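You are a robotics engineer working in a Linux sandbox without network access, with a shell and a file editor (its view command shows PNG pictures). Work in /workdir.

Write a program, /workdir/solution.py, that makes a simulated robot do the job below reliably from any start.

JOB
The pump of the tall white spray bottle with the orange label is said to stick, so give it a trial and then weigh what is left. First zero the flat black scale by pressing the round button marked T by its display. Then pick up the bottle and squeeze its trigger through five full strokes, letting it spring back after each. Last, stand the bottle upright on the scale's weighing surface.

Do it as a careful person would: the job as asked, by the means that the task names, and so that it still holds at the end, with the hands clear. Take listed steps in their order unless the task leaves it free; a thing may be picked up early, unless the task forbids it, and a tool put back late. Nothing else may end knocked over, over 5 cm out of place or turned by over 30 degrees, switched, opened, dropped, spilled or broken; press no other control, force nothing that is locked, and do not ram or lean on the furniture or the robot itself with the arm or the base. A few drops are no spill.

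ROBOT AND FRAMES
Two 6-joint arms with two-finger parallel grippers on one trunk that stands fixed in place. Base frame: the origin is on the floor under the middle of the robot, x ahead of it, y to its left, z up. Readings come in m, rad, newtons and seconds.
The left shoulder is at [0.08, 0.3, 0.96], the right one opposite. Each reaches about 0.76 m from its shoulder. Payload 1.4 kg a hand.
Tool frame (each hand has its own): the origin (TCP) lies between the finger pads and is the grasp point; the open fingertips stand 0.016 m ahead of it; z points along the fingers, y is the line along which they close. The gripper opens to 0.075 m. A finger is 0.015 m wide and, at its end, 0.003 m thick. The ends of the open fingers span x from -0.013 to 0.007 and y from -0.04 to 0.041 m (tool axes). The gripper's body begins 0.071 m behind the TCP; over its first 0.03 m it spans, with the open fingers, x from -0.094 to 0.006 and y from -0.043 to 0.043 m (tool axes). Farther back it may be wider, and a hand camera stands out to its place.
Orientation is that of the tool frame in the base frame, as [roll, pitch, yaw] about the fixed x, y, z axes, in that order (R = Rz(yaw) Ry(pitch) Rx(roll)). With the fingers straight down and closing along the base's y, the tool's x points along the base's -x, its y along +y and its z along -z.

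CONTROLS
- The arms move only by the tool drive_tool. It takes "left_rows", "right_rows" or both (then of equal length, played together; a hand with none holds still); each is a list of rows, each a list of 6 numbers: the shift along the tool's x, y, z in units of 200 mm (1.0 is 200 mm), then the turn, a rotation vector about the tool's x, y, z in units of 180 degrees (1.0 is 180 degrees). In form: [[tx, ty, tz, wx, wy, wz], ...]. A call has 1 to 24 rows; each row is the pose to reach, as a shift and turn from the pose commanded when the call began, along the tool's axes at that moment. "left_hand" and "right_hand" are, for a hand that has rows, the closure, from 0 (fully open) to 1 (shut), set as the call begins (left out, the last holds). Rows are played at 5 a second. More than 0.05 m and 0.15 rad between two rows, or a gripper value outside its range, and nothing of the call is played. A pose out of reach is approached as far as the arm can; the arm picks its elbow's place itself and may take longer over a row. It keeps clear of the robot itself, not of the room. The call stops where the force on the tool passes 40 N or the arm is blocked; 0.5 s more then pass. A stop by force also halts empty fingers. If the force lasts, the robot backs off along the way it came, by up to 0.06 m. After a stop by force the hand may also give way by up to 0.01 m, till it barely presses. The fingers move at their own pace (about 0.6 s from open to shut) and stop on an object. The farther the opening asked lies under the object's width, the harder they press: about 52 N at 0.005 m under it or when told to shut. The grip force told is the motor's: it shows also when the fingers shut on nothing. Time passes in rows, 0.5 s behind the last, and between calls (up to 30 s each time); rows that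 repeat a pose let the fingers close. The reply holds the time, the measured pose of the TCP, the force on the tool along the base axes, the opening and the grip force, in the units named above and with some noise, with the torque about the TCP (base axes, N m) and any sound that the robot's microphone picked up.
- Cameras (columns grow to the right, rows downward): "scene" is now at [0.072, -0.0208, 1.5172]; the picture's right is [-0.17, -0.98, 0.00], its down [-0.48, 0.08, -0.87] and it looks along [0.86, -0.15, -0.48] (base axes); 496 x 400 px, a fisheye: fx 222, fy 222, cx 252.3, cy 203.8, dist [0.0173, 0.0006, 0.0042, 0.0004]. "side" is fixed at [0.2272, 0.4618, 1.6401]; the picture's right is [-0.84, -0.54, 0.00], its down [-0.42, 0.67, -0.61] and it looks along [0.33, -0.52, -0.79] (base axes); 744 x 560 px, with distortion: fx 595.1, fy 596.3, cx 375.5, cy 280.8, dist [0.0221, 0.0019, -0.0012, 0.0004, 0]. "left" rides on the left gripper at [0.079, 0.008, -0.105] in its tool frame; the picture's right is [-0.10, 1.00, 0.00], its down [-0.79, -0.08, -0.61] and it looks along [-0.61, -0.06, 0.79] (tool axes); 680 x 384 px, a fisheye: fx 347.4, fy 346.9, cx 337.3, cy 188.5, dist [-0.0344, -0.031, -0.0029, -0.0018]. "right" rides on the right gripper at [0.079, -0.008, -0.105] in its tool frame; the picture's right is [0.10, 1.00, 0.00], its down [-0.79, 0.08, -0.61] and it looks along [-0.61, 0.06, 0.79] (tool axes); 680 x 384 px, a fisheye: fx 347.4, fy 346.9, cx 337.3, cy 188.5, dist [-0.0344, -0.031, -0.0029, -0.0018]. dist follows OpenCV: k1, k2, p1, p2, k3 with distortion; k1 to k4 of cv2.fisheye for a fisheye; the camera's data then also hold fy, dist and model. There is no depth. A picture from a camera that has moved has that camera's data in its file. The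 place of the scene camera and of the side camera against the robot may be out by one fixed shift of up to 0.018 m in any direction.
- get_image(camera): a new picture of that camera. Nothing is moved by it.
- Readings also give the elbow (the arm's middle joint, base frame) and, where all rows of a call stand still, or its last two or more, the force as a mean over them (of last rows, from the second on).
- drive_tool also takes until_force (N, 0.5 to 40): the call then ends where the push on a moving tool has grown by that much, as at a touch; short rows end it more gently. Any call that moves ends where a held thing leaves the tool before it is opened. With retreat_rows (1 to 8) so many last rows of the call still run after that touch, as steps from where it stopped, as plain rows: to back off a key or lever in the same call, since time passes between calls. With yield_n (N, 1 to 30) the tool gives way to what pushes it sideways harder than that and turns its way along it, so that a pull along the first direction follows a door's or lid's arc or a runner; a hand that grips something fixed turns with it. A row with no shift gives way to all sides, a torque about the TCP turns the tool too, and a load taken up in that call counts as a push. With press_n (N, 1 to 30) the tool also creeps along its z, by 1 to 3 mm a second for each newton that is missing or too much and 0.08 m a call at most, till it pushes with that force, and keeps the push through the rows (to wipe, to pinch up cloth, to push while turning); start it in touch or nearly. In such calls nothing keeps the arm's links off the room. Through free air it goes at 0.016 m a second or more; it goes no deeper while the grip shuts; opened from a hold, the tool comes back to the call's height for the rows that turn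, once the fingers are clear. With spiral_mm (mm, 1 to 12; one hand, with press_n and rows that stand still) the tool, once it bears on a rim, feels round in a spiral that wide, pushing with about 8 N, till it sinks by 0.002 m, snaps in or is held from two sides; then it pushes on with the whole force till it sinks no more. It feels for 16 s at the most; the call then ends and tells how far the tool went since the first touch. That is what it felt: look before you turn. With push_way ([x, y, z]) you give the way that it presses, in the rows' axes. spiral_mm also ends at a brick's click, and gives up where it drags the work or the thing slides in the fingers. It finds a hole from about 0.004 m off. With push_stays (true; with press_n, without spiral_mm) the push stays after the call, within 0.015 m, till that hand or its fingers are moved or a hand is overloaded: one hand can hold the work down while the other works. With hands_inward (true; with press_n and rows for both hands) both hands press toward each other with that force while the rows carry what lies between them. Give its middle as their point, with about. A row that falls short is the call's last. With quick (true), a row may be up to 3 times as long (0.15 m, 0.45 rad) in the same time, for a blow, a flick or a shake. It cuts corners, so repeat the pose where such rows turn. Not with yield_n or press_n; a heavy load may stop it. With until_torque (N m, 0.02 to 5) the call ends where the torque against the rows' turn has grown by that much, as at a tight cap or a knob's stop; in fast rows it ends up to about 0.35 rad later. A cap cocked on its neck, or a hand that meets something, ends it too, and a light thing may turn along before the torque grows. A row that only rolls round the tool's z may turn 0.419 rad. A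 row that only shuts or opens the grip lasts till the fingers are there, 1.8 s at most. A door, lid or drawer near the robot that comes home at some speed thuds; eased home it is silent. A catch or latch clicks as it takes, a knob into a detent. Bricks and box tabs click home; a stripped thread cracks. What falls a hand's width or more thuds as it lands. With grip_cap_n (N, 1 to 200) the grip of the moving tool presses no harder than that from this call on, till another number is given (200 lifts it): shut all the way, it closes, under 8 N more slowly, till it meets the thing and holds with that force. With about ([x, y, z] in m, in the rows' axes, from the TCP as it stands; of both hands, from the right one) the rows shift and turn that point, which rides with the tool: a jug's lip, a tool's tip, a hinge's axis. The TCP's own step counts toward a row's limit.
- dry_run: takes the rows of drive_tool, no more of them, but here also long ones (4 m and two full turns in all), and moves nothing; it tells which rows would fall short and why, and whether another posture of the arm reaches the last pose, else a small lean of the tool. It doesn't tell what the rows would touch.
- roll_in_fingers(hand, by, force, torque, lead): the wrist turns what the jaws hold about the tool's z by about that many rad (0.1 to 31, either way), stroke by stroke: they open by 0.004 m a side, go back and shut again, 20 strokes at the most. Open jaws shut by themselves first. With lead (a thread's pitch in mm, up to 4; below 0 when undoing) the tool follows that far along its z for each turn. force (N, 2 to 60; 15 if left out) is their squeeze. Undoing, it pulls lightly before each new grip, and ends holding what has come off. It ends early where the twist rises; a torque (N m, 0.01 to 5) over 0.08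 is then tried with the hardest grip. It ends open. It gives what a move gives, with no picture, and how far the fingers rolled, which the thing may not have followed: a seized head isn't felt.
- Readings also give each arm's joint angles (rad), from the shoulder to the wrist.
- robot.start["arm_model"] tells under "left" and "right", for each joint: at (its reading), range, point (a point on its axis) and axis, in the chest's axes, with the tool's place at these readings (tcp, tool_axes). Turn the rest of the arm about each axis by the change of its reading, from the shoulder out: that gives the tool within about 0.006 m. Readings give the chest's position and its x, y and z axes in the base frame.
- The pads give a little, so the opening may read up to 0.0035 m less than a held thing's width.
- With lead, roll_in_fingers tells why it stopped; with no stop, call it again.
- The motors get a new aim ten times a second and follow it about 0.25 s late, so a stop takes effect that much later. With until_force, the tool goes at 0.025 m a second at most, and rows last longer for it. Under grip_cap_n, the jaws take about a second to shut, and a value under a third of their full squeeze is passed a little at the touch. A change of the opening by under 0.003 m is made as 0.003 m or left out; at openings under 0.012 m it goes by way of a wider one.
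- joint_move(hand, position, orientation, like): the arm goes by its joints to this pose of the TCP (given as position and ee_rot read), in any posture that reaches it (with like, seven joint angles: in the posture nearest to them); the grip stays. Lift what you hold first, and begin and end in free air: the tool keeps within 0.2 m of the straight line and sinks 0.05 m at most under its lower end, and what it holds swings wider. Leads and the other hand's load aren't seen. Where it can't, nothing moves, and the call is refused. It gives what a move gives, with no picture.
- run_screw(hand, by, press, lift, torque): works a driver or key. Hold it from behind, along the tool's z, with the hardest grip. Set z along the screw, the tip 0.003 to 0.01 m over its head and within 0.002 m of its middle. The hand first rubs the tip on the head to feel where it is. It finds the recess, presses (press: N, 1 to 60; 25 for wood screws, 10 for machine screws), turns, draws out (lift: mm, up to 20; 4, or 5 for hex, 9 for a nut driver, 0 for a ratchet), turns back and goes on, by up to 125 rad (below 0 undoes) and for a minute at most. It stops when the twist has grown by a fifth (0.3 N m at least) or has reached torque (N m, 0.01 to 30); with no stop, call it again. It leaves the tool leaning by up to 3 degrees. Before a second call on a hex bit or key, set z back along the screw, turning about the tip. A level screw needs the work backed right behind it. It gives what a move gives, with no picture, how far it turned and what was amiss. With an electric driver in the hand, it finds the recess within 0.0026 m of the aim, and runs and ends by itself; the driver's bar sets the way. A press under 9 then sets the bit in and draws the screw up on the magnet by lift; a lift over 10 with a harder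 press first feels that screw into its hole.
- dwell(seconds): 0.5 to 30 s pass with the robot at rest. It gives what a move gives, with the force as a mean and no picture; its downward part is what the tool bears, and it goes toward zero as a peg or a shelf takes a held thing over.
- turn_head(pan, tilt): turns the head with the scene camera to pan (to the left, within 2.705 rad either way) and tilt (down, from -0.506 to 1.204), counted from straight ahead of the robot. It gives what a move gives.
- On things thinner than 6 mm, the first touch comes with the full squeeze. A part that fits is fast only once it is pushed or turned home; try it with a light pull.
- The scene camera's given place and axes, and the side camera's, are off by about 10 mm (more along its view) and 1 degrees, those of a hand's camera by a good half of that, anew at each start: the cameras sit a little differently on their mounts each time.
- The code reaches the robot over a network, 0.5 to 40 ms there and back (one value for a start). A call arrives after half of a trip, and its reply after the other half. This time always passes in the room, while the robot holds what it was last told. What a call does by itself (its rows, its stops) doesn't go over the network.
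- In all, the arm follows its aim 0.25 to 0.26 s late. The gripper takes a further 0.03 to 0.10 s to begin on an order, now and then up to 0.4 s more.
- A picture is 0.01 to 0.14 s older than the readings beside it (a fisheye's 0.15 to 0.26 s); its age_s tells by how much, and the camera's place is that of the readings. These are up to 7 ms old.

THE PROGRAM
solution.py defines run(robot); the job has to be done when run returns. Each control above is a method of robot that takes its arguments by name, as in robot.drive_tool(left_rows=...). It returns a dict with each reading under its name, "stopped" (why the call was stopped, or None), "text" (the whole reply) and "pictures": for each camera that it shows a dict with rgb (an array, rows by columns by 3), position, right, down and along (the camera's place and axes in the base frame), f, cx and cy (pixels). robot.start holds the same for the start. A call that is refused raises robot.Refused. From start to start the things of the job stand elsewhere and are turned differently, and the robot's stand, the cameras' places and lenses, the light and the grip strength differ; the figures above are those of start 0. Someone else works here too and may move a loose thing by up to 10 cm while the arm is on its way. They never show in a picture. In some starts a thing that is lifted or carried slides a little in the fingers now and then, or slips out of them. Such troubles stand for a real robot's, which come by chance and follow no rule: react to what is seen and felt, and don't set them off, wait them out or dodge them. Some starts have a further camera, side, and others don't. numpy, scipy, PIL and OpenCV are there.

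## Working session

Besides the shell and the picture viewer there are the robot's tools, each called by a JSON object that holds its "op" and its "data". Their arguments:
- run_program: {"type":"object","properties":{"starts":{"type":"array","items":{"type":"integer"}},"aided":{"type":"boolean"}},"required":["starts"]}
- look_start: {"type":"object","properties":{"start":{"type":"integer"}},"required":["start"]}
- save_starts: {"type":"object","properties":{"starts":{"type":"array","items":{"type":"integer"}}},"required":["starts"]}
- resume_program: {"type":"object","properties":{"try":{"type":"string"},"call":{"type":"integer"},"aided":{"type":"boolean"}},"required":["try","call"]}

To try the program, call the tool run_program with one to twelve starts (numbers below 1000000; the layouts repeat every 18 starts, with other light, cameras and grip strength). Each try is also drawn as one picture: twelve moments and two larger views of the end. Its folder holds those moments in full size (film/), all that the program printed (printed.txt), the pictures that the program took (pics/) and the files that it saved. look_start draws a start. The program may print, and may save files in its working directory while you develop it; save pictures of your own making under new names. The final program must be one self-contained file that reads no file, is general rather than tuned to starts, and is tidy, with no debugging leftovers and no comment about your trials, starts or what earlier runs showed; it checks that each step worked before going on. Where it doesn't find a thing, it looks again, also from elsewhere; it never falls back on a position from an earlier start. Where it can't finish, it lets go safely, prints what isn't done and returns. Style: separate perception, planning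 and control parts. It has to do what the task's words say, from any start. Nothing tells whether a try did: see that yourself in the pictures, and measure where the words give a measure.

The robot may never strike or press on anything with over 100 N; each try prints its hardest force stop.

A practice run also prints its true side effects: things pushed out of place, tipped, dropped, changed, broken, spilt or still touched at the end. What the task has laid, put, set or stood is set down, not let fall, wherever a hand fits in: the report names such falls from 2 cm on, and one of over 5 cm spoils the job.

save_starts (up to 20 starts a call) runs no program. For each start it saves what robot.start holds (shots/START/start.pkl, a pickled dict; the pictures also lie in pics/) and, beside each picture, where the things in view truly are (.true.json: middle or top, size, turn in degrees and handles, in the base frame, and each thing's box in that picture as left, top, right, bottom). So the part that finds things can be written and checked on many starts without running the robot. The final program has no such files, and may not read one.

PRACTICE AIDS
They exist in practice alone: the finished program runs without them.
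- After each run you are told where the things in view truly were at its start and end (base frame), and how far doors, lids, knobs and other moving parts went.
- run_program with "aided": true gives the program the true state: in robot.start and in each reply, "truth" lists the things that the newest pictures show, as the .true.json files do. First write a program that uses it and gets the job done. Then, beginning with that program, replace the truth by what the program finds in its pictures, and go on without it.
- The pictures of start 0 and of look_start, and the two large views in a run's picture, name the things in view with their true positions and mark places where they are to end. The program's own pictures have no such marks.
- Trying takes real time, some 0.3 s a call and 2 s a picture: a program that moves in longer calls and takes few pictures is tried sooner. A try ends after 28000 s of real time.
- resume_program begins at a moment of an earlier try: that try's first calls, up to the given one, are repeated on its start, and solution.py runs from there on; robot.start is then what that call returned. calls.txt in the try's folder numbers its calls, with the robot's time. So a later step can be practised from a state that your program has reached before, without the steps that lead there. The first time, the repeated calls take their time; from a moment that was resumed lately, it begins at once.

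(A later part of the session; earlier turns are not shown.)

View /workdir/v/a.png

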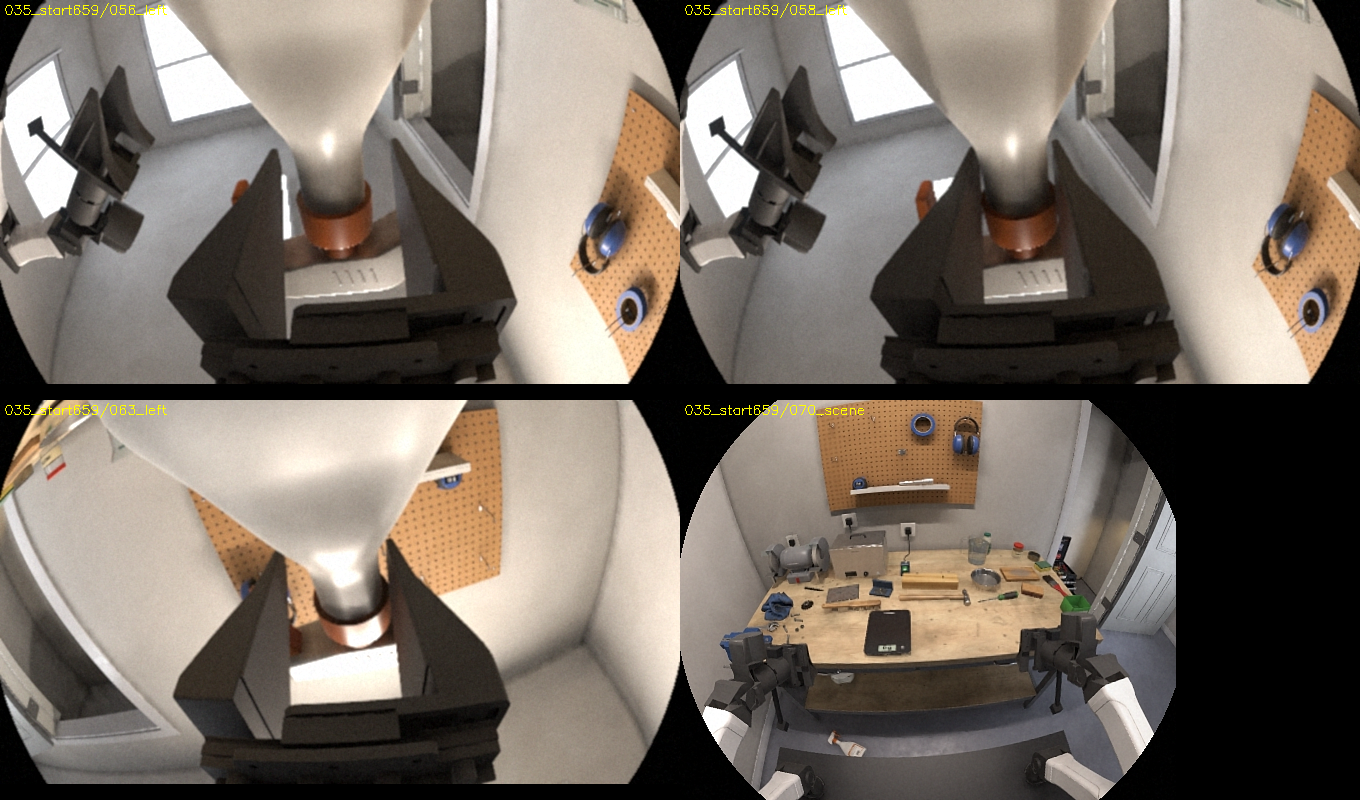

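```bash
cd /workdir; cat dev/mkreplay.py; cat dev/mkcap.py; cat dev/build.sh; cat src/d_things.py; cat src/e_search.py
```

```text
# mkreplay.py RUN first last cap  -> solution.py that replays calls first..last
import pickle,sys
run,a,b,cap=sys.argv[1],int(sys.argv[2]),int(sys.argv[3]),float(sys.argv[4])
C=pickle.load(open(f'runs/{run}/calls.pkl','rb'))
calls=[(k,arg) for k,arg,_ in C[a:b+1]]
open('solution.py','w').write(f'''
CALLS={calls!r}
CAP={cap}
def show(tag,r):
    t={{t['name']:t for t in r.get('truth',[])}}.get('spray bottle')
    print(tag,r.get('t'),[r.get(h+'_'+k) for h in ('left','right') for k in ('opening','grip_force')],r.get('stopped') and 'STOP',t and (t['centre'],t['yaw'],t['tilt'],t['foot_top_z']),r.get('heard'))
def run(robot):
    first=True
    for k,a in CALLS:
        if first and k=='drive_tool' and CAP: a=dict(a,grip_cap_n=CAP); first=False
        r=getattr(robot,k)(**a); show(k,r)
        if r.get('stopped'): break
    for i in range(3): show('dwell',robot.dwell(seconds=0.5))
    show('img',robot.get_image(camera='scene'))
''')
import pickle,sys
run,a,b=sys.argv[1],int(sys.argv[2]),int(sys.argv[3])
C=pickle.load(open(f'runs/{run}/calls.pkl','rb'))
calls=[(k,arg) for k,arg,_ in C[a:b+1] if k=='drive_tool']
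hand=[k for k in calls[0][1] if k.endswith('_rows')][0][:-5]
open('solution.py','w').write(f'''
CALLS={calls!r}
H={hand!r}
def show(tag,r):
    t={{t['name']:t for t in r.get('truth',[])}}.get('spray bottle')
    print(tag,r.get(H+'_grip_force'),r.get('stopped') and 'STOP',t and (round(1000*(r[H+'_position'][2]-t['centre'][2])),t['tilt'],t['foot_top_z'][0]),end=' | ')
def run(robot):
    first=True
    for k,a in CALLS:
        if first: a=dict(a,grip_cap_n=36); first=False
        r=getattr(robot,k)(**a)
    show('lifted',r)
    for cap in range(32,9,-2):
        r=robot.drive_tool(**{{H+'_rows':[[0]*6]*10,H+'_hand':1.0,'grip_cap_n':cap}}); show(cap,r)
        if r.get('stopped') or r[H+'_opening']<0.01: break
''')
#!/bin/bash
# build.sh [final | extra-file]
cd /workdir
python3 - "$@" <<'P'
import sys,glob
a=sys.argv[1:]
parts=[open(f).read().strip('\n') for f in sorted(glob.glob('src/[a-z]_*.py'))]
s='\n\n\n'.join(parts)+'\n'
if a and a[0]=='final': s=''.join(l for l in s.splitlines(True) if '#DBG' not in l)
else: s+='\n'+''.join(open(f).read() for f in a)+'\n'+open('dev/dbg.py').read()
compile(s,'solution.py','exec'); open('solution.py','w').write(s)
P
class Solid:
    """Lofted parts, whose outline depends on where they are seen from."""
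    CELL = 0.001
    STEPS = np.r_[0:30:2.5, 30:90:4, 90:200:8].astype(np.float32)     # cells along a ray

    def __init__(self, low, high):
        self.low = np.array(low)
        self.cells = np.zeros(np.ceil((high - self.low) / self.CELL).astype(int), np.uint8)
        self.rows = np.zeros((0, 13))

    def add(self, rings, axis, kind, spacing):
        """Join rings of corners (each level along `axis`, anticlockwise about it) into a part."""
        ahead = np.roll(rings, -1, 1)
        sides = unit(np.cross(ahead[:-1] - rings[1:], ahead[1:] - rings[:-1]))
        cap = np.zeros_like(rings[:1])
        cap[..., axis] = 1
        faces = np.concatenate([-cap, sides, cap])
        edges = np.vstack([np.concatenate([rings, ahead, faces[:-1], faces[1:]], 2).reshape(-1, 12),
                           np.concatenate([rings[:-1], rings[1:], np.roll(sides, 1, 1), sides], 2).reshape(-1, 12)])
        run = edges[:, 3:6] - edges[:, :3]
        counts = np.maximum(1, np.round(np.linalg.norm(run, axis=1) / spacing)).astype(int)
        along = np.concatenate([(np.arange(n) + 0.5) / n for n in counts])[:, None]
        edges, run, step = (np.repeat(a, counts, 0) for a in (edges, run, run / counts[:, None]))
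        self.rows = np.vstack([self.rows, np.c_[edges[:, :3] + along * run, step, edges[:, 6:],
                                                np.full(len(edges), kind)]])
        grid = (rings - self.low) / self.CELL
        levels, others = grid[:, 0, axis], [a for a in (2, 1, 0) if a != axis]
        slices = np.moveaxis(self.cells, axis, 0)
        for level in range(int(np.ceil(levels[0])), int(levels[-1]) + 1):
            at = np.interp(level, levels, np.arange(len(levels)))
            below = min(int(at), len(levels) - 2)
            ring = grid[below] + (at - below) * (grid[below + 1] - grid[below])
            slices[level] = cv2.fillPoly(slices[level].copy(), [np.round(ring[:, others]).astype(np.int32)], kind)

    def first_met(self, points, ways):
        """The kind of part that a ray from each point meets first (0 for none)."""
        starts = ((points - self.low) / self.CELL + 0.5).astype(np.float32)
        met = self.cells[tuple(np.clip((starts[:, i, None] + ways[:, i, None].astype(np.float32) * self.STEPS)
                                       .astype(np.int16), 0, size - 1) for i, size in enumerate(self.cells.shape))]
        return met[np.arange(len(met)), np.argmax(met > 0, 1)]

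    def outline(self, eye):
        sight = unit(eye - self.rows[:, :3])
        first, second = (np.sum(sight * self.rows[:, i:i + 3], 1, keepdims=True) for i in (6, 9))
        rim = (first * second < 0)[:, 0]
        rows, sight = self.rows[rim], sight[rim]
        normals = unit(rows[:, 6:9] * abs(second[rim]) + rows[:, 9:12] * abs(first[rim]))
        lengths = np.linalg.norm(np.cross(rows[:, 3:6], sight), axis=1)
        kinds, beside = rows[:, 12].astype(int), rows[:, :3] + 0.0018 * normals
        behind = self.first_met(beside, -sight)
        normals[behind == ORANGE] *= -1
        shows = (self.first_met(beside, sight) == 0) & (behind != kinds)
        kinds[behind == ORANGE] = ORANGE
        return rows[shows, :3], normals[shows], kinds[shows], lengths[shows]


def oval(length, width, z, angles, power=2.0):
    """Points of a level oval, given in mm; a greater power makes it squarer."""
    cos, sin = np.cos(angles), np.sin(angles)
    return np.c_[length * np.sign(cos) * abs(cos) ** (2 / power), width * np.sign(sin) * abs(sin) ** (2 / power),
                 np.full(len(cos), z)] / 1000


def oval_rings(sections, corners):
    angles = (np.arange(corners) + 0.5) * 2 * np.pi / corners
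    return np.array([oval(length, width, z, angles, power) for z, length, width, power in sections])


def plate_rings(profile, half_width):
    """Two rings from a side profile (x, z; clockwise), given in mm."""
    return np.array([[(x, y, z) for x, z in profile] for y in (-half_width, half_width)]) / 1000


class BottleModel:
    """The spray bottle: origin under its foot, x along the nozzle, z up. Shapes are in mm."""
    BODY = [(0, 48.7, 24.7, 2.6), (4, 51.4, 27.4, 2.6), (12, 52.1, 29, 2.6), (50, 53, 29, 2.6), (90, 52.6, 29, 2.6),
            (104, 51.9, 28.3, 2.6), (116, 47.9, 26.2, 2.4), (128, 41.3, 22.6, 2.2), (140, 35, 20, 2),
            (152, 28.6, 20.4, 2), (164, 22.1, 19.8, 2), (174, 16.7, 16.8, 2), (184, 13.6, 13.8, 2),
            (196, 13.4, 13.5, 2), (212, 13.6, 13.5, 2)]
    COLLAR = [(208.4, 16.1, 16.1, 2), (226.6, 16.1, 16.1, 2)]
    STEM = [(226.6, 10.3, 10.3, 2), (241, 10.3, 10.3, 2)]
    TRIGGER = [(31, 245.3), (39.3, 247.4), (46.3, 220.8), (43.3, 201.8), (38.6, 201.4), (39.2, 222.9)]
    NOZZLE = [(42.1, 252.4), (42.1, 266.9), (57.1, 266.9), (57.1, 252.4)]
    HEAD = [(-39.2, 230.5), (-31.9, 258.1), (-28, 263.7), (-21.7, 266.6), (42.6, 270), (43.6, 249.5), (11.8, 239.3),
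            (-15.6, 237.6), (-32.9, 226.1)]
    LABELS = [(1, 48.8, 14.5, 100.9), (-1, 45, 16.4, 87.5)]
    HINGE, BLADE = np.array([35.5, 0, 248]) / 1000, np.linspace((42.5, 0, 219), (41, 0, 204), 10) / 1000
    name, pivot = "bottle", np.array([0, 0, 0.2])
    sigma, least_match, good_match = [0.025, 0.025, 0.025, rad(4), rad(4), rad(10)], 0.25, 0.35

    def __init__(self):
        self.solid = Solid((-0.06, -0.034, -0.003), (0.065, 0.034, 0.276))
        self.solid.add(oval_rings(self.BODY, 28), 2, WHITE, 0.004)
        self.solid.add(oval_rings(self.COLLAR, 20), 2, ORANGE, 0.002)
        self.solid.add(oval_rings(self.STEM, 16), 2, ORANGE, 0.002)
        self.solid.add(plate_rings(self.TRIGGER, 6.1), 1, ORANGE, 0.002)
        self.solid.add(plate_rings(self.NOZZLE, 7.1), 1, ORANGE, 0.002)
        self.solid.add(plate_rings(self.HEAD, 10.9), 1, WHITE, 0.0025)
        filled = self.solid.low + Solid.CELL * 5 * np.argwhere(self.solid.cells[::5, ::5, ::5])
        self.top = filled[filled[:, 2] > 0.19]
        self.lines = Lines()
        _, length, width, power = self.BODY[3]
        spread = np.array([length / 1000, width / 1000, np.inf]) ** power
        for side, half, low, high in self.LABELS:
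            x = np.linspace(-half, half, 19)
            y = side * width * (1 - abs(x / length) ** power) ** (1 / power)
            frame = np.vstack([np.c_[x, y, np.full(19, low)], np.c_[x, y, np.full(19, high)][::-1]]) / 1000
            self.lines.add(frame, lambda p: p * [0, 1, 0] + 0.05 * UP, ORANGE, closed=True, spacing=0.005,
                           face=lambda p: unit(np.sign(p) * abs(p) ** (power - 1) / spread))
        z, radius = self.COLLAR[0][:2]
        self.lines.add(oval(radius, radius, z, np.arange(24) * np.pi / 12), lambda p: p + UP, ORANGE,
                       face=lambda p: unit(p * [1, 1, 0]), closed=True, spacing=0.005)

    def colouring(self, view, T):
        """How well (0 to 1) a view shows the bottle's top orange and white where it would be so at this pose."""
        sight = unit(apply(inverse(T), view.pose[:3, 3]) - self.top)
        kinds = self.solid.first_met(self.top + 0.06 * sight, -sight)
        pixels = view.project(apply(T, self.top))
        shows = view.sample(view.free, pixels) > 0.99
        agrees = (view.sample(view.warmth, pixels) > 0.4) == (kinds == ORANGE)
        return ramp(agrees[shows].mean(), 0.45, 0.8) if shows.sum() > 40 else 1.0

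    def surface(self, T):
        """Points all over the bottle at a pose."""
        return apply(T, self.solid.rows[::20, :3])

    def outline(self, eye):
        printed = self.lines.outline(eye)
        sight = unit(eye - printed[0])
        shows = self.solid.first_met(printed[0] + 0.004 * sight + 0.002 * unit(printed[0] * [1, 1, 0]), sight) == 0
        return tuple(np.concatenate([a, b[shows]]) for a, b in zip(self.solid.outline(eye), printed))


class ScaleModel(Lines):
    """The scale: origin in the middle of its top, x away from the display, z up."""
    HALF, CORNER, PLATE, HEIGHT = np.array([0.110, 0.085]), 0.019, 0.0047, 0.018
    DISPLAY = np.array([[-99, -30.5, 1], [-74.2, -30.5, 1], [-74.2, 30.5, 1], [-99, 30.5, 1]]) / 1000
    BUTTON = np.array([-0.086, -0.055, 0.003])
    PAN, PAN_HALF = np.array([0.018, 0, 0]), np.array([0.070, 0.073])
    name, pivot = "scale", BUTTON
    sigma, least_match, good_match = [0.025, 0.025, 0.025, rad(4), rad(4), rad(4)], 0.5, 0.7

    def __init__(self):
        super().__init__()
        angles = (np.arange(4)[:, None] + np.linspace(0.001, 0.999, 5)).ravel() * np.pi / 2
        ways = np.c_[np.cos(angles), np.sin(angles)]
        self.rim = np.c_[np.sign(ways) * (self.HALF - self.CORNER) + self.CORNER * ways, np.zeros(len(ways))]

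        def core(p):
            return np.clip(p, np.r_[self.CORNER - self.HALF, -1], np.r_[self.HALF - self.CORNER, 1])

        self.add(self.rim, lambda p: core(p) - 0.01 * UP, DARK, lambda p: unit(core(p) - p) + 0.2 * UP, True)
        self.add(self.rim - self.PLATE * UP, lambda p: core(p) + 0.01 * UP, DARK, lambda p: unit(p - core(p)), True)
        self.add(self.DISPLAY, self.DISPLAY.mean(0), LIGHT, UP, True, spacing=0.0015, weight=3)

    @staticmethod
    def colouring(view, T):
        """The scale is told by its outline alone."""
        return 1.0


BOTTLE, SCALE = BottleModel(), ScaleModel()
# ======================================================================== perception: finding and checking things

def best_fit(view, model, guess, slack, turns=(0.0,)):
    """The fit of a thing that ought to be within about `slack` of a guess, perhaps turned about its z by one of
    `turns`. It is sought from starts that are strewn ever wider, until its outline matches well, and failing that
    close around the best one."""
    sight = apply(guess, model.pivot) - view.pose[:3, 3]
    reach = int(np.clip(slack * view.focal[0] / np.linalg.norm(sight), 8, 50))
    whole = 0.75 * outline_in(view, model, guess)[4].sum()
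    tries = len(turns) * int(4 + 400 * slack)
    jolts = np.random.default_rng(0).normal(size=(4 * tries, 6)) * np.repeat([slack, rad(2) + slack], 3)
    best = Fit(guess)
    for count, jolt in enumerate(jolts):
        prior = guess @ upright((0, 0, 0), turns[count % len(turns)])
        start = prior @ pose(model.pivot) @ untwist(jolt * np.sqrt(count / len(jolts))) @ pose(-model.pivot)
        start = slide_outline(view, model, start, reach) if count else start
        fit = fit_outline([view], model, start, model.sigma, prior, (12, 8, 5, 3, 2, 2) if count % 2 else (5, 3, 2, 2))
        fit.match = min(fit.match, fit.support / (whole + 1)) * model.colouring(view, fit.pose)
        best = max(best, fit, key=lambda fit: fit.match)
        if count >= tries and best.match > model.good_match:
            return best
    return max(best, best_fit(view, model, best.pose, 0.01), key=lambda fit: fit.match) if slack > 0.02 else best


def recognise(view, model, guess, slack, turns=(0.0,)):
    """The pose of a thing near a guess. A weaker match will do if it bears the guess out."""
    best = best_fit(view, model, guess, slack, turns)
    shot(view, model, best, model.name)  #DBG
    as_guessed = np.linalg.norm(apply(best.pose, model.pivot) - apply(guess, model.pivot)) < 0.008
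    if best.match < model.least_match * (0.7 if as_guessed else 1):
        raise Setback(f"the {model.name} is not where it was expected")
    return best.pose


def refined(view, model, known):
    """A known pose made more exact by a close view, if that view shows the thing well."""
    fit = best_fit(view, model, known, 0.008)
    shot(view, model, fit, model.name)  #DBG
    agrees = np.linalg.norm(displacement(model, fit.pose, known)) < 0.008
    return fit.pose if agrees and fit.match > model.least_match else known


def displacement(model, seen, expected):
    """How far, seen from above, a thing lies from where it was expected."""
    return (apply(seen, model.pivot) - apply(expected, model.pivot))[:2]


def level_grid(height, step):
    """Points of a level plane over the room that the arms work in."""
    x, y = np.meshgrid(np.arange(0.3, 1.0, step), np.arange(-0.6, 0.6, step), indexing="ij")
    return np.stack([x, y, np.full_like(x, height)], -1)


def peaks(score, count, apart):
    """Indices of the highest local maxima of a map."""
    tops = np.argwhere(score >= cv2.dilate(score.astype(np.float32), np.ones((apart, apart))) - 1e-6)
    return tops[np.argsort(-score[tuple(tops.T)])[:count]]


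def distinct(view, model, fits):
    """The best fit at each place, best first. One that lies mostly out of sight counts for less."""
    for fit in fits:
        whole = 0.7 * view.focal[0] / np.linalg.norm(apply(fit.pose, model.pivot) - view.pose[:3, 3])
        fit.match = min(fit.match, fit.support / whole)
    places = []
    for fit in sorted(fits, key=lambda fit: -fit.match):
        if all(np.linalg.norm(fit.pose[:3, 3] - other.pose[:3, 3]) > 0.06 for other in places):
            places.append(fit)
    return places


def search_scale(view, heights):
    """Best fit of the scale anywhere in a view, with its top near one of these heights."""
    step, half = 0.005, 32
    spots = np.stack(np.meshgrid(*[np.arange(-half, half + 1) * step] * 2, indexing="ij"), -1)
    headings, sigma = rad(np.arange(-180, 180, 10)), [0.03, 0.03, 0.03, rad(1), rad(1), rad(10)]
    fits = []
    for height in heights:
        grid = level_grid(height, step)
        pixels = view.project(grid)
        shows, plan = view.sample(view.free, pixels) > 0.99, view.sample(view.light, pixels)
        plan = np.where(shows, plan, np.median(plan[shows]))
        scores = []
        for heading in headings:
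            local = spots @ turn(UP * heading)[:2, :2]
            dark = np.all(abs(local) < SCALE.HALF, -1)
            around = np.all(abs(local) < SCALE.HALF + 0.02, -1) & ~dark
            display = np.all((local > SCALE.DISPLAY[0, :2]) & (local < SCALE.DISPLAY[2, :2]), -1)
            dark &= ~display
            kernel = 0.7 * around / around.sum() + 0.3 * display / display.sum() - dark / dark.sum()
            scores.append(cv2.filter2D(plan, -1, kernel.astype(np.float32)))
        scores = np.array(scores)
        for i, j in peaks(scores.max(0), 6, 15):
            for heading in headings[np.argsort(-scores[:, i, j])[:3]]:
                fits += [fit_outline([view], SCALE, upright(grid[i, j], heading + flip), sigma, None, (6, 4, 3, 2, 2))
                         for flip in (0, np.pi)]
    fits = distinct(view, SCALE, fits)
    if fits[0].match < SCALE.least_match:
        fits = distinct(view, SCALE, [best_fit(view, SCALE, fit.pose, 0.04, (0, np.pi)) for fit in fits[:4]])
    return fits[0]


def edge_maps(view, kinds, sectors):
    """For each kind of edge and each way outward: how well such an edge fits at or beside each pixel."""
    rows, columns = view.light.shape
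    pixels = np.indices((columns, rows)).T.reshape(-1, 2).astype(np.float32)
    maps = np.zeros((max(kinds) + 1, sectors, rows, columns), np.float32)
    for sector in range(sectors):
        angle = 2 * np.pi * sector / sectors
        normals = np.broadcast_to(np.float32([np.cos(angle), np.sin(angle)]), pixels.shape)
        for kind in kinds:
            strength = np.concatenate([view.edge_strength(part, normals[:len(part)], np.full(len(part), kind), 0)[0]
                                       for part in np.array_split(pixels, 10)])
            maps[kind, sector] = strength.reshape(rows, columns)
    return maps


def search_bottle(view, height):
    """Likely places of the bottle in a view, best first, standing on a top of this height."""
    sectors, cell = 12, 0.1
    maps = edge_maps(view, (ORANGE, WHITE), sectors)
    maps[ORANGE] *= 2
    maps[WHITE] -= 0.6 * np.roll(maps[WHITE], sectors // 4, 0)
    maps[0] = -maps[WHITE].max(0) - 2 * ramp(view.warmth, 0.25, 0.5)
    blank = np.array([(0, 0, z) for z in np.linspace(0.115, 0.17, 12)])
    shifts = np.mgrid[-cell / 2:cell / 2:0.004, -cell / 2:cell / 2:0.004, 0:1].reshape(3, -1).T
    seeds = []
    for centre in level_grid(height, cell).reshape(-1, 3) + [cell / 2, cell / 2, 0]:
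        for heading in rad(np.arange(0, 360, 30)):
            T = upright(centre, heading)
            points, pixels, across, kinds, lengths = outline_in(view, BOTTLE, T)
            if lengths.sum() < 60:
                continue
            pick = np.searchsorted(np.cumsum(lengths), (np.arange(80) + 0.5) / 80 * lengths.sum())
            sector = np.round(heading_of(across[pick].T) * sectors / (2 * np.pi)).astype(int) % sectors
            kinds, sector = (np.pad(a, (0, len(blank))) for a in (kinds[pick], sector))
            points = apply(T, np.vstack([points[pick], blank]))
            pixels = view.project(points)
            slopes = np.array([view.project(points + 0.01 * way) - pixels for way in np.eye(3)]) / 0.01
            moved = np.round(pixels + np.tensordot(shifts, slopes, 1)).astype(int)
            score = maps[kinds, sector, np.clip(moved[..., 1], 0, maps.shape[2] - 1),
                         np.clip(moved[..., 0], 0, maps.shape[3] - 1)].mean(1)
            seeds.append((score.max(), shifted(T, shifts[np.argmax(score)])))
    seeds.sort(key=lambda seed: -seed[0])
    sigma = [0.015, 0.015, 0.008, rad(1), rad(1), rad(20)]
    return distinct(view, BOTTLE, [fit_outline([view], BOTTLE, T, sigma, None, (3, 3, 2, 2, 2)) for _, T in seeds[:60]])


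def on_its_base(view, scale, bottle):
    """A bottle that was sought on the bench, moved along the line of sight if it stands on the scale instead."""
    sight = apply(bottle, BOTTLE.pivot) - view.pose[:3, 3]
    raised = shifted(bottle, sight / sight[2] * (scale - bottle)[2, 3])
    return raised if np.all(abs(inverse(scale) @ raised)[:2, 3] < SCALE.HALF) else bottle


def free_spots(view, scale, bottle, front):
    """Points on the near part of the bench, which begins at x = `front`, and the room around each: how far the
    picture shows bare top, or the bottle."""
    step = 0.005
    grid = level_grid(scale[2, 3] - SCALE.HEIGHT, step)
    pixels = view.project(grid)
    light, warmth, shows = (view.sample(image, pixels) for image in (view.light, view.warmth, view.free))
    beyond = np.max(abs(apply(inverse(scale), grid)[..., :2]) - SCALE.HALF, -1)
    beside = (beyond > 0.015) & (beyond < 0.06) & (shows > 0.99)
    rough = abs(light - cv2.medianBlur(np.clip(light * 40, 0, 255).astype(np.uint8), 15) / 40)
    bare = ((abs(warmth - np.median(warmth[beside])) < 0.25) & (abs(light - np.median(light[beside])) < 0.55)
            & (rough < 0.16) & (shows > 0.99))
    view.hide(BOTTLE.surface(bottle), 3)
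    hidden = (view.sample(view.free, pixels) < 0.99) & (shows > 0.99)
    blocked = cv2.morphologyEx((~(bare | hidden)).astype(np.uint8), cv2.MORPH_OPEN, np.ones((2, 2), np.uint8))
    blocked[grid[..., 0] < front + 0.015] = 0
    blocked[(beyond < 0.005) | (grid[..., 0] < front - 0.01)] = 1
    room = cv2.distanceTransform(1 - blocked, cv2.DIST_L2, 5) * step
    near = (room > 0) & (grid[..., 0] < max(front + 0.11, bottle[0, 3] + 0.01))
    if not near.any():
        raise Setback("no free place shows on the bench")
    return grid[near], room[near]


def trigger_pull(view, bottle):
    """The angle by which the trigger is pulled in from its rest."""
    angles = rad(np.arange(-8, 29))
    blades = BOTTLE.HINGE + (BOTTLE.BLADE - BOTTLE.HINGE) @ turn(-np.outer(angles, [0, 1, 0]))
    warmth = view.sample(view.warmth, view.project(apply(bottle, blades))).mean(1)
    log('trigger', dg(np.average(angles, weights=warmth >= warmth.max() - 0.2 * np.ptp(warmth))) + f' {warmth.max():.2f}')  #DBG
    return np.average(angles, weights=warmth >= warmth.max() - 0.2 * np.ptp(warmth))


def stands_on_pan(scale, bottle):
    """Whether the bottle is upright with all of its foot on the weighing surface."""
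    on_scale = inverse(scale) @ bottle
    foot = apply(on_scale, oval_rings(BOTTLE.BODY[:1], 16)[0]) - SCALE.PAN
    log('on pan', mm(on_scale[:3, 3] - SCALE.PAN) + dg([tilt_of(on_scale), heading_of(on_scale[:3, 0])]))  #DBG
    return tilt_of(on_scale) < rad(10) and np.all(abs(foot) < [*SCALE.PAN_HALF, 0.03])


def shows_mark(view, scale):
    """Whether the white T shows on the button of a scale at this pose."""
    spots = np.mgrid[-0.007:0.0071:0.0005, -0.007:0.0071:0.0005, 0:1].reshape(3, -1).T
    light = view.sample(view.light, view.project(apply(scale, SCALE.BUTTON + spots)))
    middle = np.linalg.norm(spots, axis=1) < 0.004
    log('mark', light[middle].max() - np.percentile(light, 30))  #DBG
    return light[middle].max() - np.percentile(light, 30) > 0.4


def reads_zero(view, scale):
    """Whether the writing on the scale's display is as short as "0 g": without a minus sign or a second digit."""
    spots = SCALE.DISPLAY.mean(0) + np.mgrid[-0.007:0.0071:0.001, -0.025:0.0251:0.0005, 0:1].T[0]
    pixels = view.project(apply(scale, spots))
    ink = np.ptp(view.sample(view.light, pixels), axis=1)
    written = spots[ink >= 0.55 * ink.max(), 0, 1]
    log('writing', f'{1000 * written.min():.1f} {1000 * written.max():.1f} {ink.max():.2f} {view.sample(view.free, pixels).min():.0f}')  #DBG
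    return view.sample(view.free, pixels).min() > 0.99 and abs(written).max() < 0.0172
```

```bash
cd /workdir; cat src/b_view.py; cat src/a_geom.py | head -100; cut -c1-200 src/c_models.py | head -12; cat dev/stub.py
```

```text
# ======================================================================== perception: pictures and outlines

DARK, LIGHT, ORANGE, WHITE = 1, 2, 3, 4     # what lies on the inner side of an outline


class View:
    """A picture with its lens model; `pose` is the camera's place in the frame that is worked in."""

    def __init__(self, picture):
        self.focal = np.array([picture["f"], picture.get("fy", picture["f"])])
        self.centre = np.array([picture["cx"], picture["cy"]])
        self.dist = np.asarray(picture["dist"], float)
        axes = np.c_[picture["right"], picture["down"], picture["along"]]
        self.pose = pose(picture["position"], Rotation.from_matrix(axes).as_matrix())
        self.rgb = cv2.GaussianBlur(picture["rgb"].astype(np.float32), (0, 0), 0.7)
        rows, columns = np.indices(self.rgb.shape[:2])
        self.free = (np.hypot(columns - self.centre[0], rows - self.centre[1])
                     < 0.485 * self.rgb.shape[1]).astype(np.float32)
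        logs = np.log(self.rgb + 12)
        self.light = logs.mean(2)
        warmth = logs[..., 0] - (logs[..., 1] + logs[..., 2]) / 2
        bright = self.light > np.percentile(self.light[self.free > 0], 50)
        self.warmth = warmth - np.percentile(warmth[bright], 20)

    def project(self, points):
        """Pixels of points, through the fisheye lens."""
        local = (np.asarray(points, float) - self.pose[:3, 3]) @ self.pose[:3, :3]
        radius = np.hypot(local[..., 0], local[..., 1]) + 1e-12
        angle = np.arctan2(radius, local[..., 2])
        a2, k = np.minimum(angle, 1.3) ** 2, self.dist
        bent = angle * (1 + a2 * (k[0] + a2 * (k[1] + a2 * (k[2] + a2 * k[3]))))
        return local[..., :2] * (bent / radius)[..., None] * self.focal + self.centre

    def rays(self, pixels):
        flat = (np.asarray(pixels, float) - self.centre) / self.focal
        bent = np.linalg.norm(flat, axis=-1) + 1e-12
        angle, k = bent, self.dist
        for _ in range(10):
            a2 = angle ** 2
            angle = bent / (1 + a2 * (k[0] + a2 * (k[1] + a2 * (k[2] + a2 * k[3]))))
        local = np.concatenate([flat * (np.sin(angle) / bent)[..., None], np.cos(angle)[..., None]], -1)
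        return local @ self.pose[:3, :3].T

    def hide(self, points, margin=4):
        """Leave out the part of the picture that the hull of these points covers."""
        hull = cv2.convexHull(np.round(self.project(points)).astype(np.int32))
        cv2.fillConvexPoly(self.free, hull, 0)
        cv2.polylines(self.free, [hull], True, 0, 2 * margin)

    @staticmethod
    def sample(image, pixels):
        grid = np.asarray(pixels, np.float32).reshape(len(pixels), -1, 2)
        values = cv2.remap(image, grid, None, cv2.INTER_LINEAR, borderValue=0)
        return values.reshape(pixels.shape[:-1] + image.shape[2:])

    def edge_strength(self, pixels, normals, kinds, reach):
        """For steps of one pixel along each outward normal: how well an edge of that kind fits (0 to 1),
        and the plain contrast, whose peak gives the edge's exact place."""
        line = pixels[:, None] + np.arange(-reach - 2, reach + 3)[None, :, None] * normals[:, None]
        rgb, light, warmth, free = (self.sample(m, line) for m in (self.rgb, self.light, self.warmth, self.free))
        contrast = np.linalg.norm(rgb[:, 3:-1] - rgb[:, 1:-3], axis=2)
        relative = contrast / (rgb[:, 2:-2].sum(2) / 1.7 + 30)
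        brighter, inner, outer = light[:, 4:] - light[:, :-4], warmth[:, :-4], warmth[:, 4:]
        kinds = kinds[:, None]
        gate = np.select(
            [kinds == DARK, kinds == LIGHT, kinds == ORANGE],
            [ramp(brighter, 0.0, 0.25), ramp(-brighter, 0.0, 0.25),
             ramp(inner - outer, 0.0, 0.2) * ramp(inner, 0.25, 0.6)],
            ramp(-inner, -0.45, -0.25) * ramp(outer - inner, -0.2, -0.05))
        strength = gate * relative / (relative + 0.1) * (free[:, 2:-2] > 0.99)
        return strength, contrast


def ramp(x, low, high):
    return np.clip((x - low) / (high - low), 0, 1)


class Fit:
    """A thing's pose, how well its outline matches (0 to 1), and the matched length in pixels."""

    def __init__(self, T, match=0.0, support=0.0):
        self.pose, self.match, self.support = T, match, support


def outline_in(view, model, T):
    """The part of a model's outline that shows: model points, pixels, picture normals, kinds, lengths."""
    points, normals, kinds, lengths = model.outline(apply(inverse(T), view.pose[:3, 3]))
    placed = apply(T, points)
    pixels = view.project(placed)
    across = unit(view.project(placed + 1e-4 * normals @ T[:3, :3].T) - pixels)
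    lengths = lengths * view.focal[0] / np.linalg.norm(placed - view.pose[:3, 3], axis=1)
    shows = view.sample(view.free, pixels) > 0.99 if len(points) else np.zeros(0, bool)
    return points[shows], pixels[shows], across[shows], kinds[shows], lengths[shows]


def nearest_edges(view, pixels, across, kinds, reach):
    """Offset in pixels and strength of the best edge near each outline point."""
    strength, contrast = view.edge_strength(pixels, across, kinds, reach + 1)
    offsets = np.arange(-reach, reach + 1)
    before, here, after = contrast[:, :-2], contrast[:, 1:-1], contrast[:, 2:]
    peaks = strength[:, 1:-1] * ((here >= before) & (here > after))
    pick = np.arange(len(pixels)), np.argmax(peaks * np.exp(-(offsets / (reach + 1.0)) ** 2), axis=1)
    bend = np.minimum(before[pick] - 2 * here[pick] + after[pick], -1e-6)
    return offsets[pick[1]] + np.clip((before[pick] - after[pick]) / (2 * bend), -0.5, 0.5), peaks[pick]


def fit_outline(views, model, start, sigma, prior=None, reaches=(8, 5, 3, 2, 2)):
    """Move a model from `start` onto the edges of some views. `sigma` (shift, turn; in the model's axes,
    about its pivot) says how far it is likely to be from `prior`."""
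    pivot = pose(model.pivot)
    prior = (start if prior is None else prior) @ pivot
    stiffness = np.diag(1 / np.asarray(sigma, float) ** 2)
    nudges = [untwist(1e-5 * d) for d in np.eye(6)]
    T = start @ pivot
    for reach in reaches:
        parts = []
        for view in views:
            points, pixels, across, kinds, lengths = outline_in(view, model, T @ inverse(pivot))
            if len(points):
                slopes = [np.sum((view.project(apply(T @ n, points - model.pivot)) - pixels) * across, 1) / 1e-5
                          for n in nudges]
                parts.append(np.c_[np.transpose(slopes), kinds, lengths,
                                   np.transpose(nearest_edges(view, pixels, across, kinds, reach))])
        if sum(map(len, parts)) < 12:
            return Fit(start)
        data = np.vstack(parts)
        J, (kinds, lengths, offsets, strength) = data[:, :6], data[:, 6:].T
        off_prior, step = twist(inverse(prior) @ T), np.zeros(6)
        for width in (0.8 * reach, 0.5 * reach, 0.35 * reach, 0.35 * reach):
            weights = 0.15 * lengths * strength / (1 + ((offsets - J @ step) / width) ** 2) ** 2
            weights /= max(1.0, reach / 3) ** 2
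            H = J.T @ (J * weights[:, None]) + stiffness
            step = np.linalg.solve(H, J.T @ (weights * offsets) - stiffness @ off_prior)
        T = T @ untwist(step)
    matched = lengths * strength * np.exp(-((offsets - J @ step) / 1.3) ** 2)
    support = min(matched.sum(), 12 * matched[kinds != WHITE].sum())     # white edges alone could be anything
    return Fit(T @ inverse(pivot), support / lengths.sum(), support)


def slide_outline(view, model, T, reach):
    """Shift a model across the view, by up to `reach` pixels, to where its outline matches best."""
    points, pixels, across, kinds, lengths = outline_in(view, model, T)
    if len(points) < 12:
        return T
    span = int(1.42 * reach) + 2
    strength = view.edge_strength(pixels, across, kinds, span)[0]
    shifts = np.mgrid[-reach:reach + 1:2, -reach:reach + 1:2].reshape(2, -1).T
    index = np.round(across @ shifts.T).astype(int) + span
    best = shifts[np.argmax(lengths @ np.take_along_axis(strength, index, 1))]
    middle = apply(T, np.average(points, 0, lengths))
    eye = view.pose[:3, 3]
    return shifted(T, eye + view.rays(view.project(middle) + best) * np.linalg.norm(middle - eye) - middle)


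def polyline(corners, spacing, closed=False):
    """Evenly spread points along a line of corners, with their tangents and the length each stands for."""
    corners = np.asarray(corners, float)
    points, tangents, lengths = [], [], []
    for a, b in zip(corners if closed else corners[:-1], np.roll(corners, -1, 0)):
        length = np.linalg.norm(b - a)
        n = max(1, round(length / spacing))
        points += [a + (b - a) * (i + 0.5) / n for i in range(n)]
        tangents += [(b - a) / length] * n
        lengths += [length / n] * n
    return np.array(points), np.array(tangents), np.array(lengths)


class Lines:
    """Edges that are fixed on a thing, each with a way outward and the face it lies on."""

    def __init__(self):
        self.rows = np.zeros((0, 14))

    def add(self, corners, inside, kind, face=(0, 0, 0), closed=False, spacing=0.003, weight=1.0):
        points, tangents, lengths = polyline(corners, spacing, closed)
        face = face(points) if callable(face) else np.broadcast_to(face, points.shape)
        outward = points - (inside(points) if callable(inside) else inside)
        rows = np.c_[points, tangents, outward, face, np.full(len(points), kind), weight * lengths]
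        self.rows = np.vstack([self.rows, rows])

    def outline(self, eye):
        sight = unit(eye - self.rows[:, :3])
        face = self.rows[:, 9:12]
        shows = (np.sum(sight * face, 1) > 0.1) | ~face.any(1)
        rows, normals = self.rows[shows], np.cross(self.rows[:, 3:6], sight)[shows]
        size = np.linalg.norm(normals, axis=1)
        normals = unit(normals) * np.sign(np.sum(normals * rows[:, 6:9], 1))[:, None]
        return rows[:, :3], normals, rows[:, 12].astype(int), rows[:, 13] * size


"""Zero the scale, pump the spray bottle's trigger five times, and stand the bottle on the scale.

Perception fits outline models of the bottle and the scale to the pictures: the head's camera finds them, and a
hand's camera places them against that hand. Planning picks arms, grasps and places by the arms' reach. Control
moves the soft arms and holds the bottle. The job looks at the bench before each step, and takes a step again if its
check fails. Poses are 4 x 4 matrices; units are m, rad and N.
"""
from itertools import product

import cv2
import numpy as np
from scipy.spatial.transform import Rotation

rad = np.radians
UP = np.array([0.0, 0.0, 1.0])


class Setback(Exception):
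    """A step did not work out; it may be tried again."""


# ======================================================================== geometry

def pose(position=(0, 0, 0), axes=np.eye(3)):
    T = np.eye(4)
    T[:3, :3], T[:3, 3] = axes, position
    return T


def inverse(T):
    return pose(-T[:3, :3].T @ T[:3, 3], T[:3, :3].T)


def apply(T, points):
    return np.asarray(points, float) @ T[:3, :3].T + T[:3, 3]


def turn(vector):
    return Rotation.from_rotvec(vector).as_matrix()


def turn_vector(axes):
    return Rotation.from_matrix(axes).as_rotvec()


def twist(T):
    """A pose as six numbers: shift, then rotation vector."""
    return np.r_[T[:3, 3], turn_vector(T[:3, :3])]


def untwist(d):
    return pose(d[:3], turn(d[3:]))


def shifted(T, shift):
    return pose(T[:3, 3] + shift, T[:3, :3])


def upright(position, heading):
    return pose(position, turn(UP * heading))


def heading_of(vector):
    return np.arctan2(vector[1], vector[0])


def levelled(T):
    return upright(T[:3, 3], heading_of(T[:3, 0]))


def tilt_of(T):
    return np.arccos(np.clip(T[2, 2], -1, 1))


def wrap(angle):
    return (angle + np.pi) % (2 * np.pi) - np.pi


def unit(v):
    return v / (np.linalg.norm(v, axis=-1, keepdims=True) + 1e-12)


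def hand_axes(heading, pitch):
    """Tool axes with the fingers along a heading, pitched down, and closing level."""
    z = np.array([np.cos(heading) * np.cos(pitch), np.sin(heading) * np.cos(pitch), -np.sin(pitch)])
    y = np.array([-np.sin(heading), np.cos(heading), 0.0])
    return np.c_[np.cross(y, z), y, z]


# ======================================================================== perception: models

class FingerModel(Lines):
    """Outline of the two open fingers, in the tool frame."""
    OUTER = np.array([[6.5, 2.8, 15], [6.5, 7.3, -10.5], [6.5, 24, -50.8]]) / 1000
    INNER = np.array([[-8.3, 0, 14], [-31.3, 1, -12], [-49.2, 2, -34]]) / 1000
    END = np.array([[6.5, 0.3, 16], [6.5, 2, 16]]) / 1000

    def __init__(self, opening, camera):
        super().__init__()
        self.pivot = camera
        for side in (-1, 1):
exec(open('dev/all.py').read())
def log(*a,**k): pass
def shot(*a,**k): pass
def mm(v): return '['+' '.join(f'{1000*x:.0f}' for x in v)+']'
def dg(v): return '['+' '.join(f'{np.degrees(x):.0f}' for x in np.atleast_1d(v))+']'
def _truth(): return ''
```

```bash
cd /workdir; cat > dev/peek.py <<'E'
import numpy as np
def show(tag,r):
    t={t['name']:t for t in r.get('truth',[])}.get('spray bottle')
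    print(tag,r.get('t'),'L',r.get('left_position'),r.get('left_ee_rot'),r.get('left_opening'),'R',r.get('right_position'),r.get('right_opening'),r.get('stopped') and 'STOP',t and {k:t[k] for k in ('centre','yaw','tilt','foot_top_z')},r.get('heard'))
def run(robot):
    show('start',robot.start)
    show('scene',robot.get_image(camera='scene'))
    robot.get_image(camera='left'); robot.get_image(camera='right')
    show('dwell',robot.dwell(seconds=1.0))
E
cp dev/peek.py solution.py
```

```text
(no output)
```

{"op": "resume_program", "data": {"try": "035_start659", "call": 53, "aided": true}}

```text
start 659: the program ran to its end; ended at 88 s after 4 calls; force stops 0; side effects: spray trigger is still touched; picture: runs/036_start659/film.png
truly, at the start (base frame, m): parts scale tare button middle [0.529, 0.045, 0.879], slid to -0.0 (shut 0.0, open 0.002); spray bottle middle [0.556, -0.068, 0.995], turned 10.0 degrees; spray bottle trigger middle [0.519, -0.075, 1.085], turned to -0.0 degrees (shut 0.0, open 20.0); parts scale pan top [0.633, 0.1, 0.878], turned -90.0 degrees; big nut middle [0.55, 0.48, 0.864], turned -50.0 degrees; long bolt middle [0.591, 0.531, 0.865], turned 20.0 degrees; parts scale middle [0.615, 0.1, 0.869], turned -90.0 degrees; big nut middle [0.642, 0.505, 0.864], turned -70.0 degrees; big nut middle [0.66, 0.485, 0.864], turned -90.0 degrees; wire brush middle [0.756, 0.27, 0.88], turned -88.0 degrees; long bolt middle [0.647, 0.568, 0.865], turned -138.0 degrees; right workbench drawer middle [0.729, -0.369, 0.735], slid to 0.0 (shut 0.0, open 0.544); left workbench drawer middle [0.729, 0.369, 0.735], slid to 0.0 (shut 0.0, open 0.544); long bolt middle [0.698, 0.518, 0.865], turned -98.0 degrees; cross screwdriver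 middle [0.775, -0.38, 0.875], turned 98.0 degrees; vice screw bar middle [0.41, 0.7, 0.906], turned to 0.0 degrees (shut 0.0, open 200.0)
truly, at the end (base frame, m): parts scale tare button middle [0.529, 0.045, 0.879], slid to -0.0 (shut 0.0, open 0.002); spray bottle middle [0.565, -0.084, 0.997], turned 100.0 degrees; spray bottle trigger middle [0.594, -0.12, 1.083], turned to -0.0 degrees (shut 0.0, open 20.0); parts scale pan top [0.633, 0.1, 0.878], turned -90.0 degrees; parts scale middle [0.615, 0.1, 0.869], turned -90.0 degrees; hammer middle [0.798, -0.09, 0.876], turned -93.0 degrees; started screw middle [0.9, -0.14, 0.902], turned to 0.0 degrees (shut 0.0, open 1656.0); started nail middle [0.91, -0.02, 0.911], slid to 0.0 (shut 0.0, open 0.024); pine batten middle [0.905, -0.08, 0.882], turned -95.0 degrees; bracket bolt middle [0.857, 0.152, 0.882], turned to 0.0 degrees (shut 0.0, open 200.0); wire brush middle [0.756, 0.27, 0.88], turned -88.0 degrees; cross screwdriver middle [0.775, -0.38, 0.875], turned 98.0 degrees; clamp bracket middle [0.865, 0.15, 0.885], turned -107.0 degrees
truly, parts that move: parts scale tare button slides from 0 (shut) to 2 (open) mm: -0 at the start, -0 to 2 on the way, -0 at the end; spray bottle trigger turns from 0 (shut) to 20 (open) degrees: -0 at the start, -0 to -0 on the way, -0 at the end; right workbench drawer slides from 0 (shut) to 544 (open) mm: 0 at the start, 0 to 0 on the way, 0 at the end; left workbench drawer slides from 0 (shut) to 544 (open) mm: 0 at the start, 0 to 0 on the way, 0 at the end; vice screw bar turns from 0 (shut) to 200 (open) degrees: 0 at the start, 0 to 0 on the way, 0 at the end; vice jaw slides from 0 (shut) to 80 (open) mm: 0 at the start, 0 to 0 on the way, 0 at the end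; bracket bolt turns from 0 (shut) to 200 (open) degrees: 0 at the start, 0 to 0 on the way, 0 at the end; started nail slides from 0 (shut) to 24 (open) mm: 0 at the start, 0 to 0 on the way, 0 at the end
start 86.3 L [0.5595, -0.0914, 1.0707] [1.007, 1.501, 1.208] 0.0484 R [0.3332, -0.2984, 1.0568] 0.0751 None {'centre': [0.565, -0.084, 0.997], 'yaw': 100.0, 'tilt': 14, 'foot_top_z': [0.856, 1.137]} None
scene None L None None None R None None None {'centre': [0.565, -0.084, 0.997], 'yaw': 100.0, 'tilt': 14, 'foot_top_z': [0.856, 1.137]} None
dwell 87.8 L [0.5595, -0.0914, 1.0707] [1.007, 1.501, 1.208] 0.0484 R [0.3332, -0.2984, 1.0567] 0.0751 None {'centre': [0.565, -0.084, 0.997], 'yaw': 100.0, 'tilt': 14, 'foot_top_z': [0.856, 1.137]} None
```

```bash
cd /workdir; ls runs/036_start659/pics runs/036_start659/film | tail -30; rm -f v/a.png; python3 - <<'E'
import cv2,glob,numpy as np
P=sorted(glob.glob('runs/036_start659/pics/*.png'))
print(P)
E
```

```text
runs/036_start659/film:
00_0s.png
01_6s.png
02_23s.png
03_28s.png
04_34s.png
05_40s.png
06_60s.png
07_66s.png
08_72s.png
09_81s.png
10_86s.png
11_88s.png

runs/036_start659/pics:
067_scene.json
067_scene.png
068_left.json
068_left.png
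069_right.json
069_right.png
['runs/036_start659/pics/067_scene.png', 'runs/036_start659/pics/068_left.png', 'runs/036_start659/pics/069_right.png']
```

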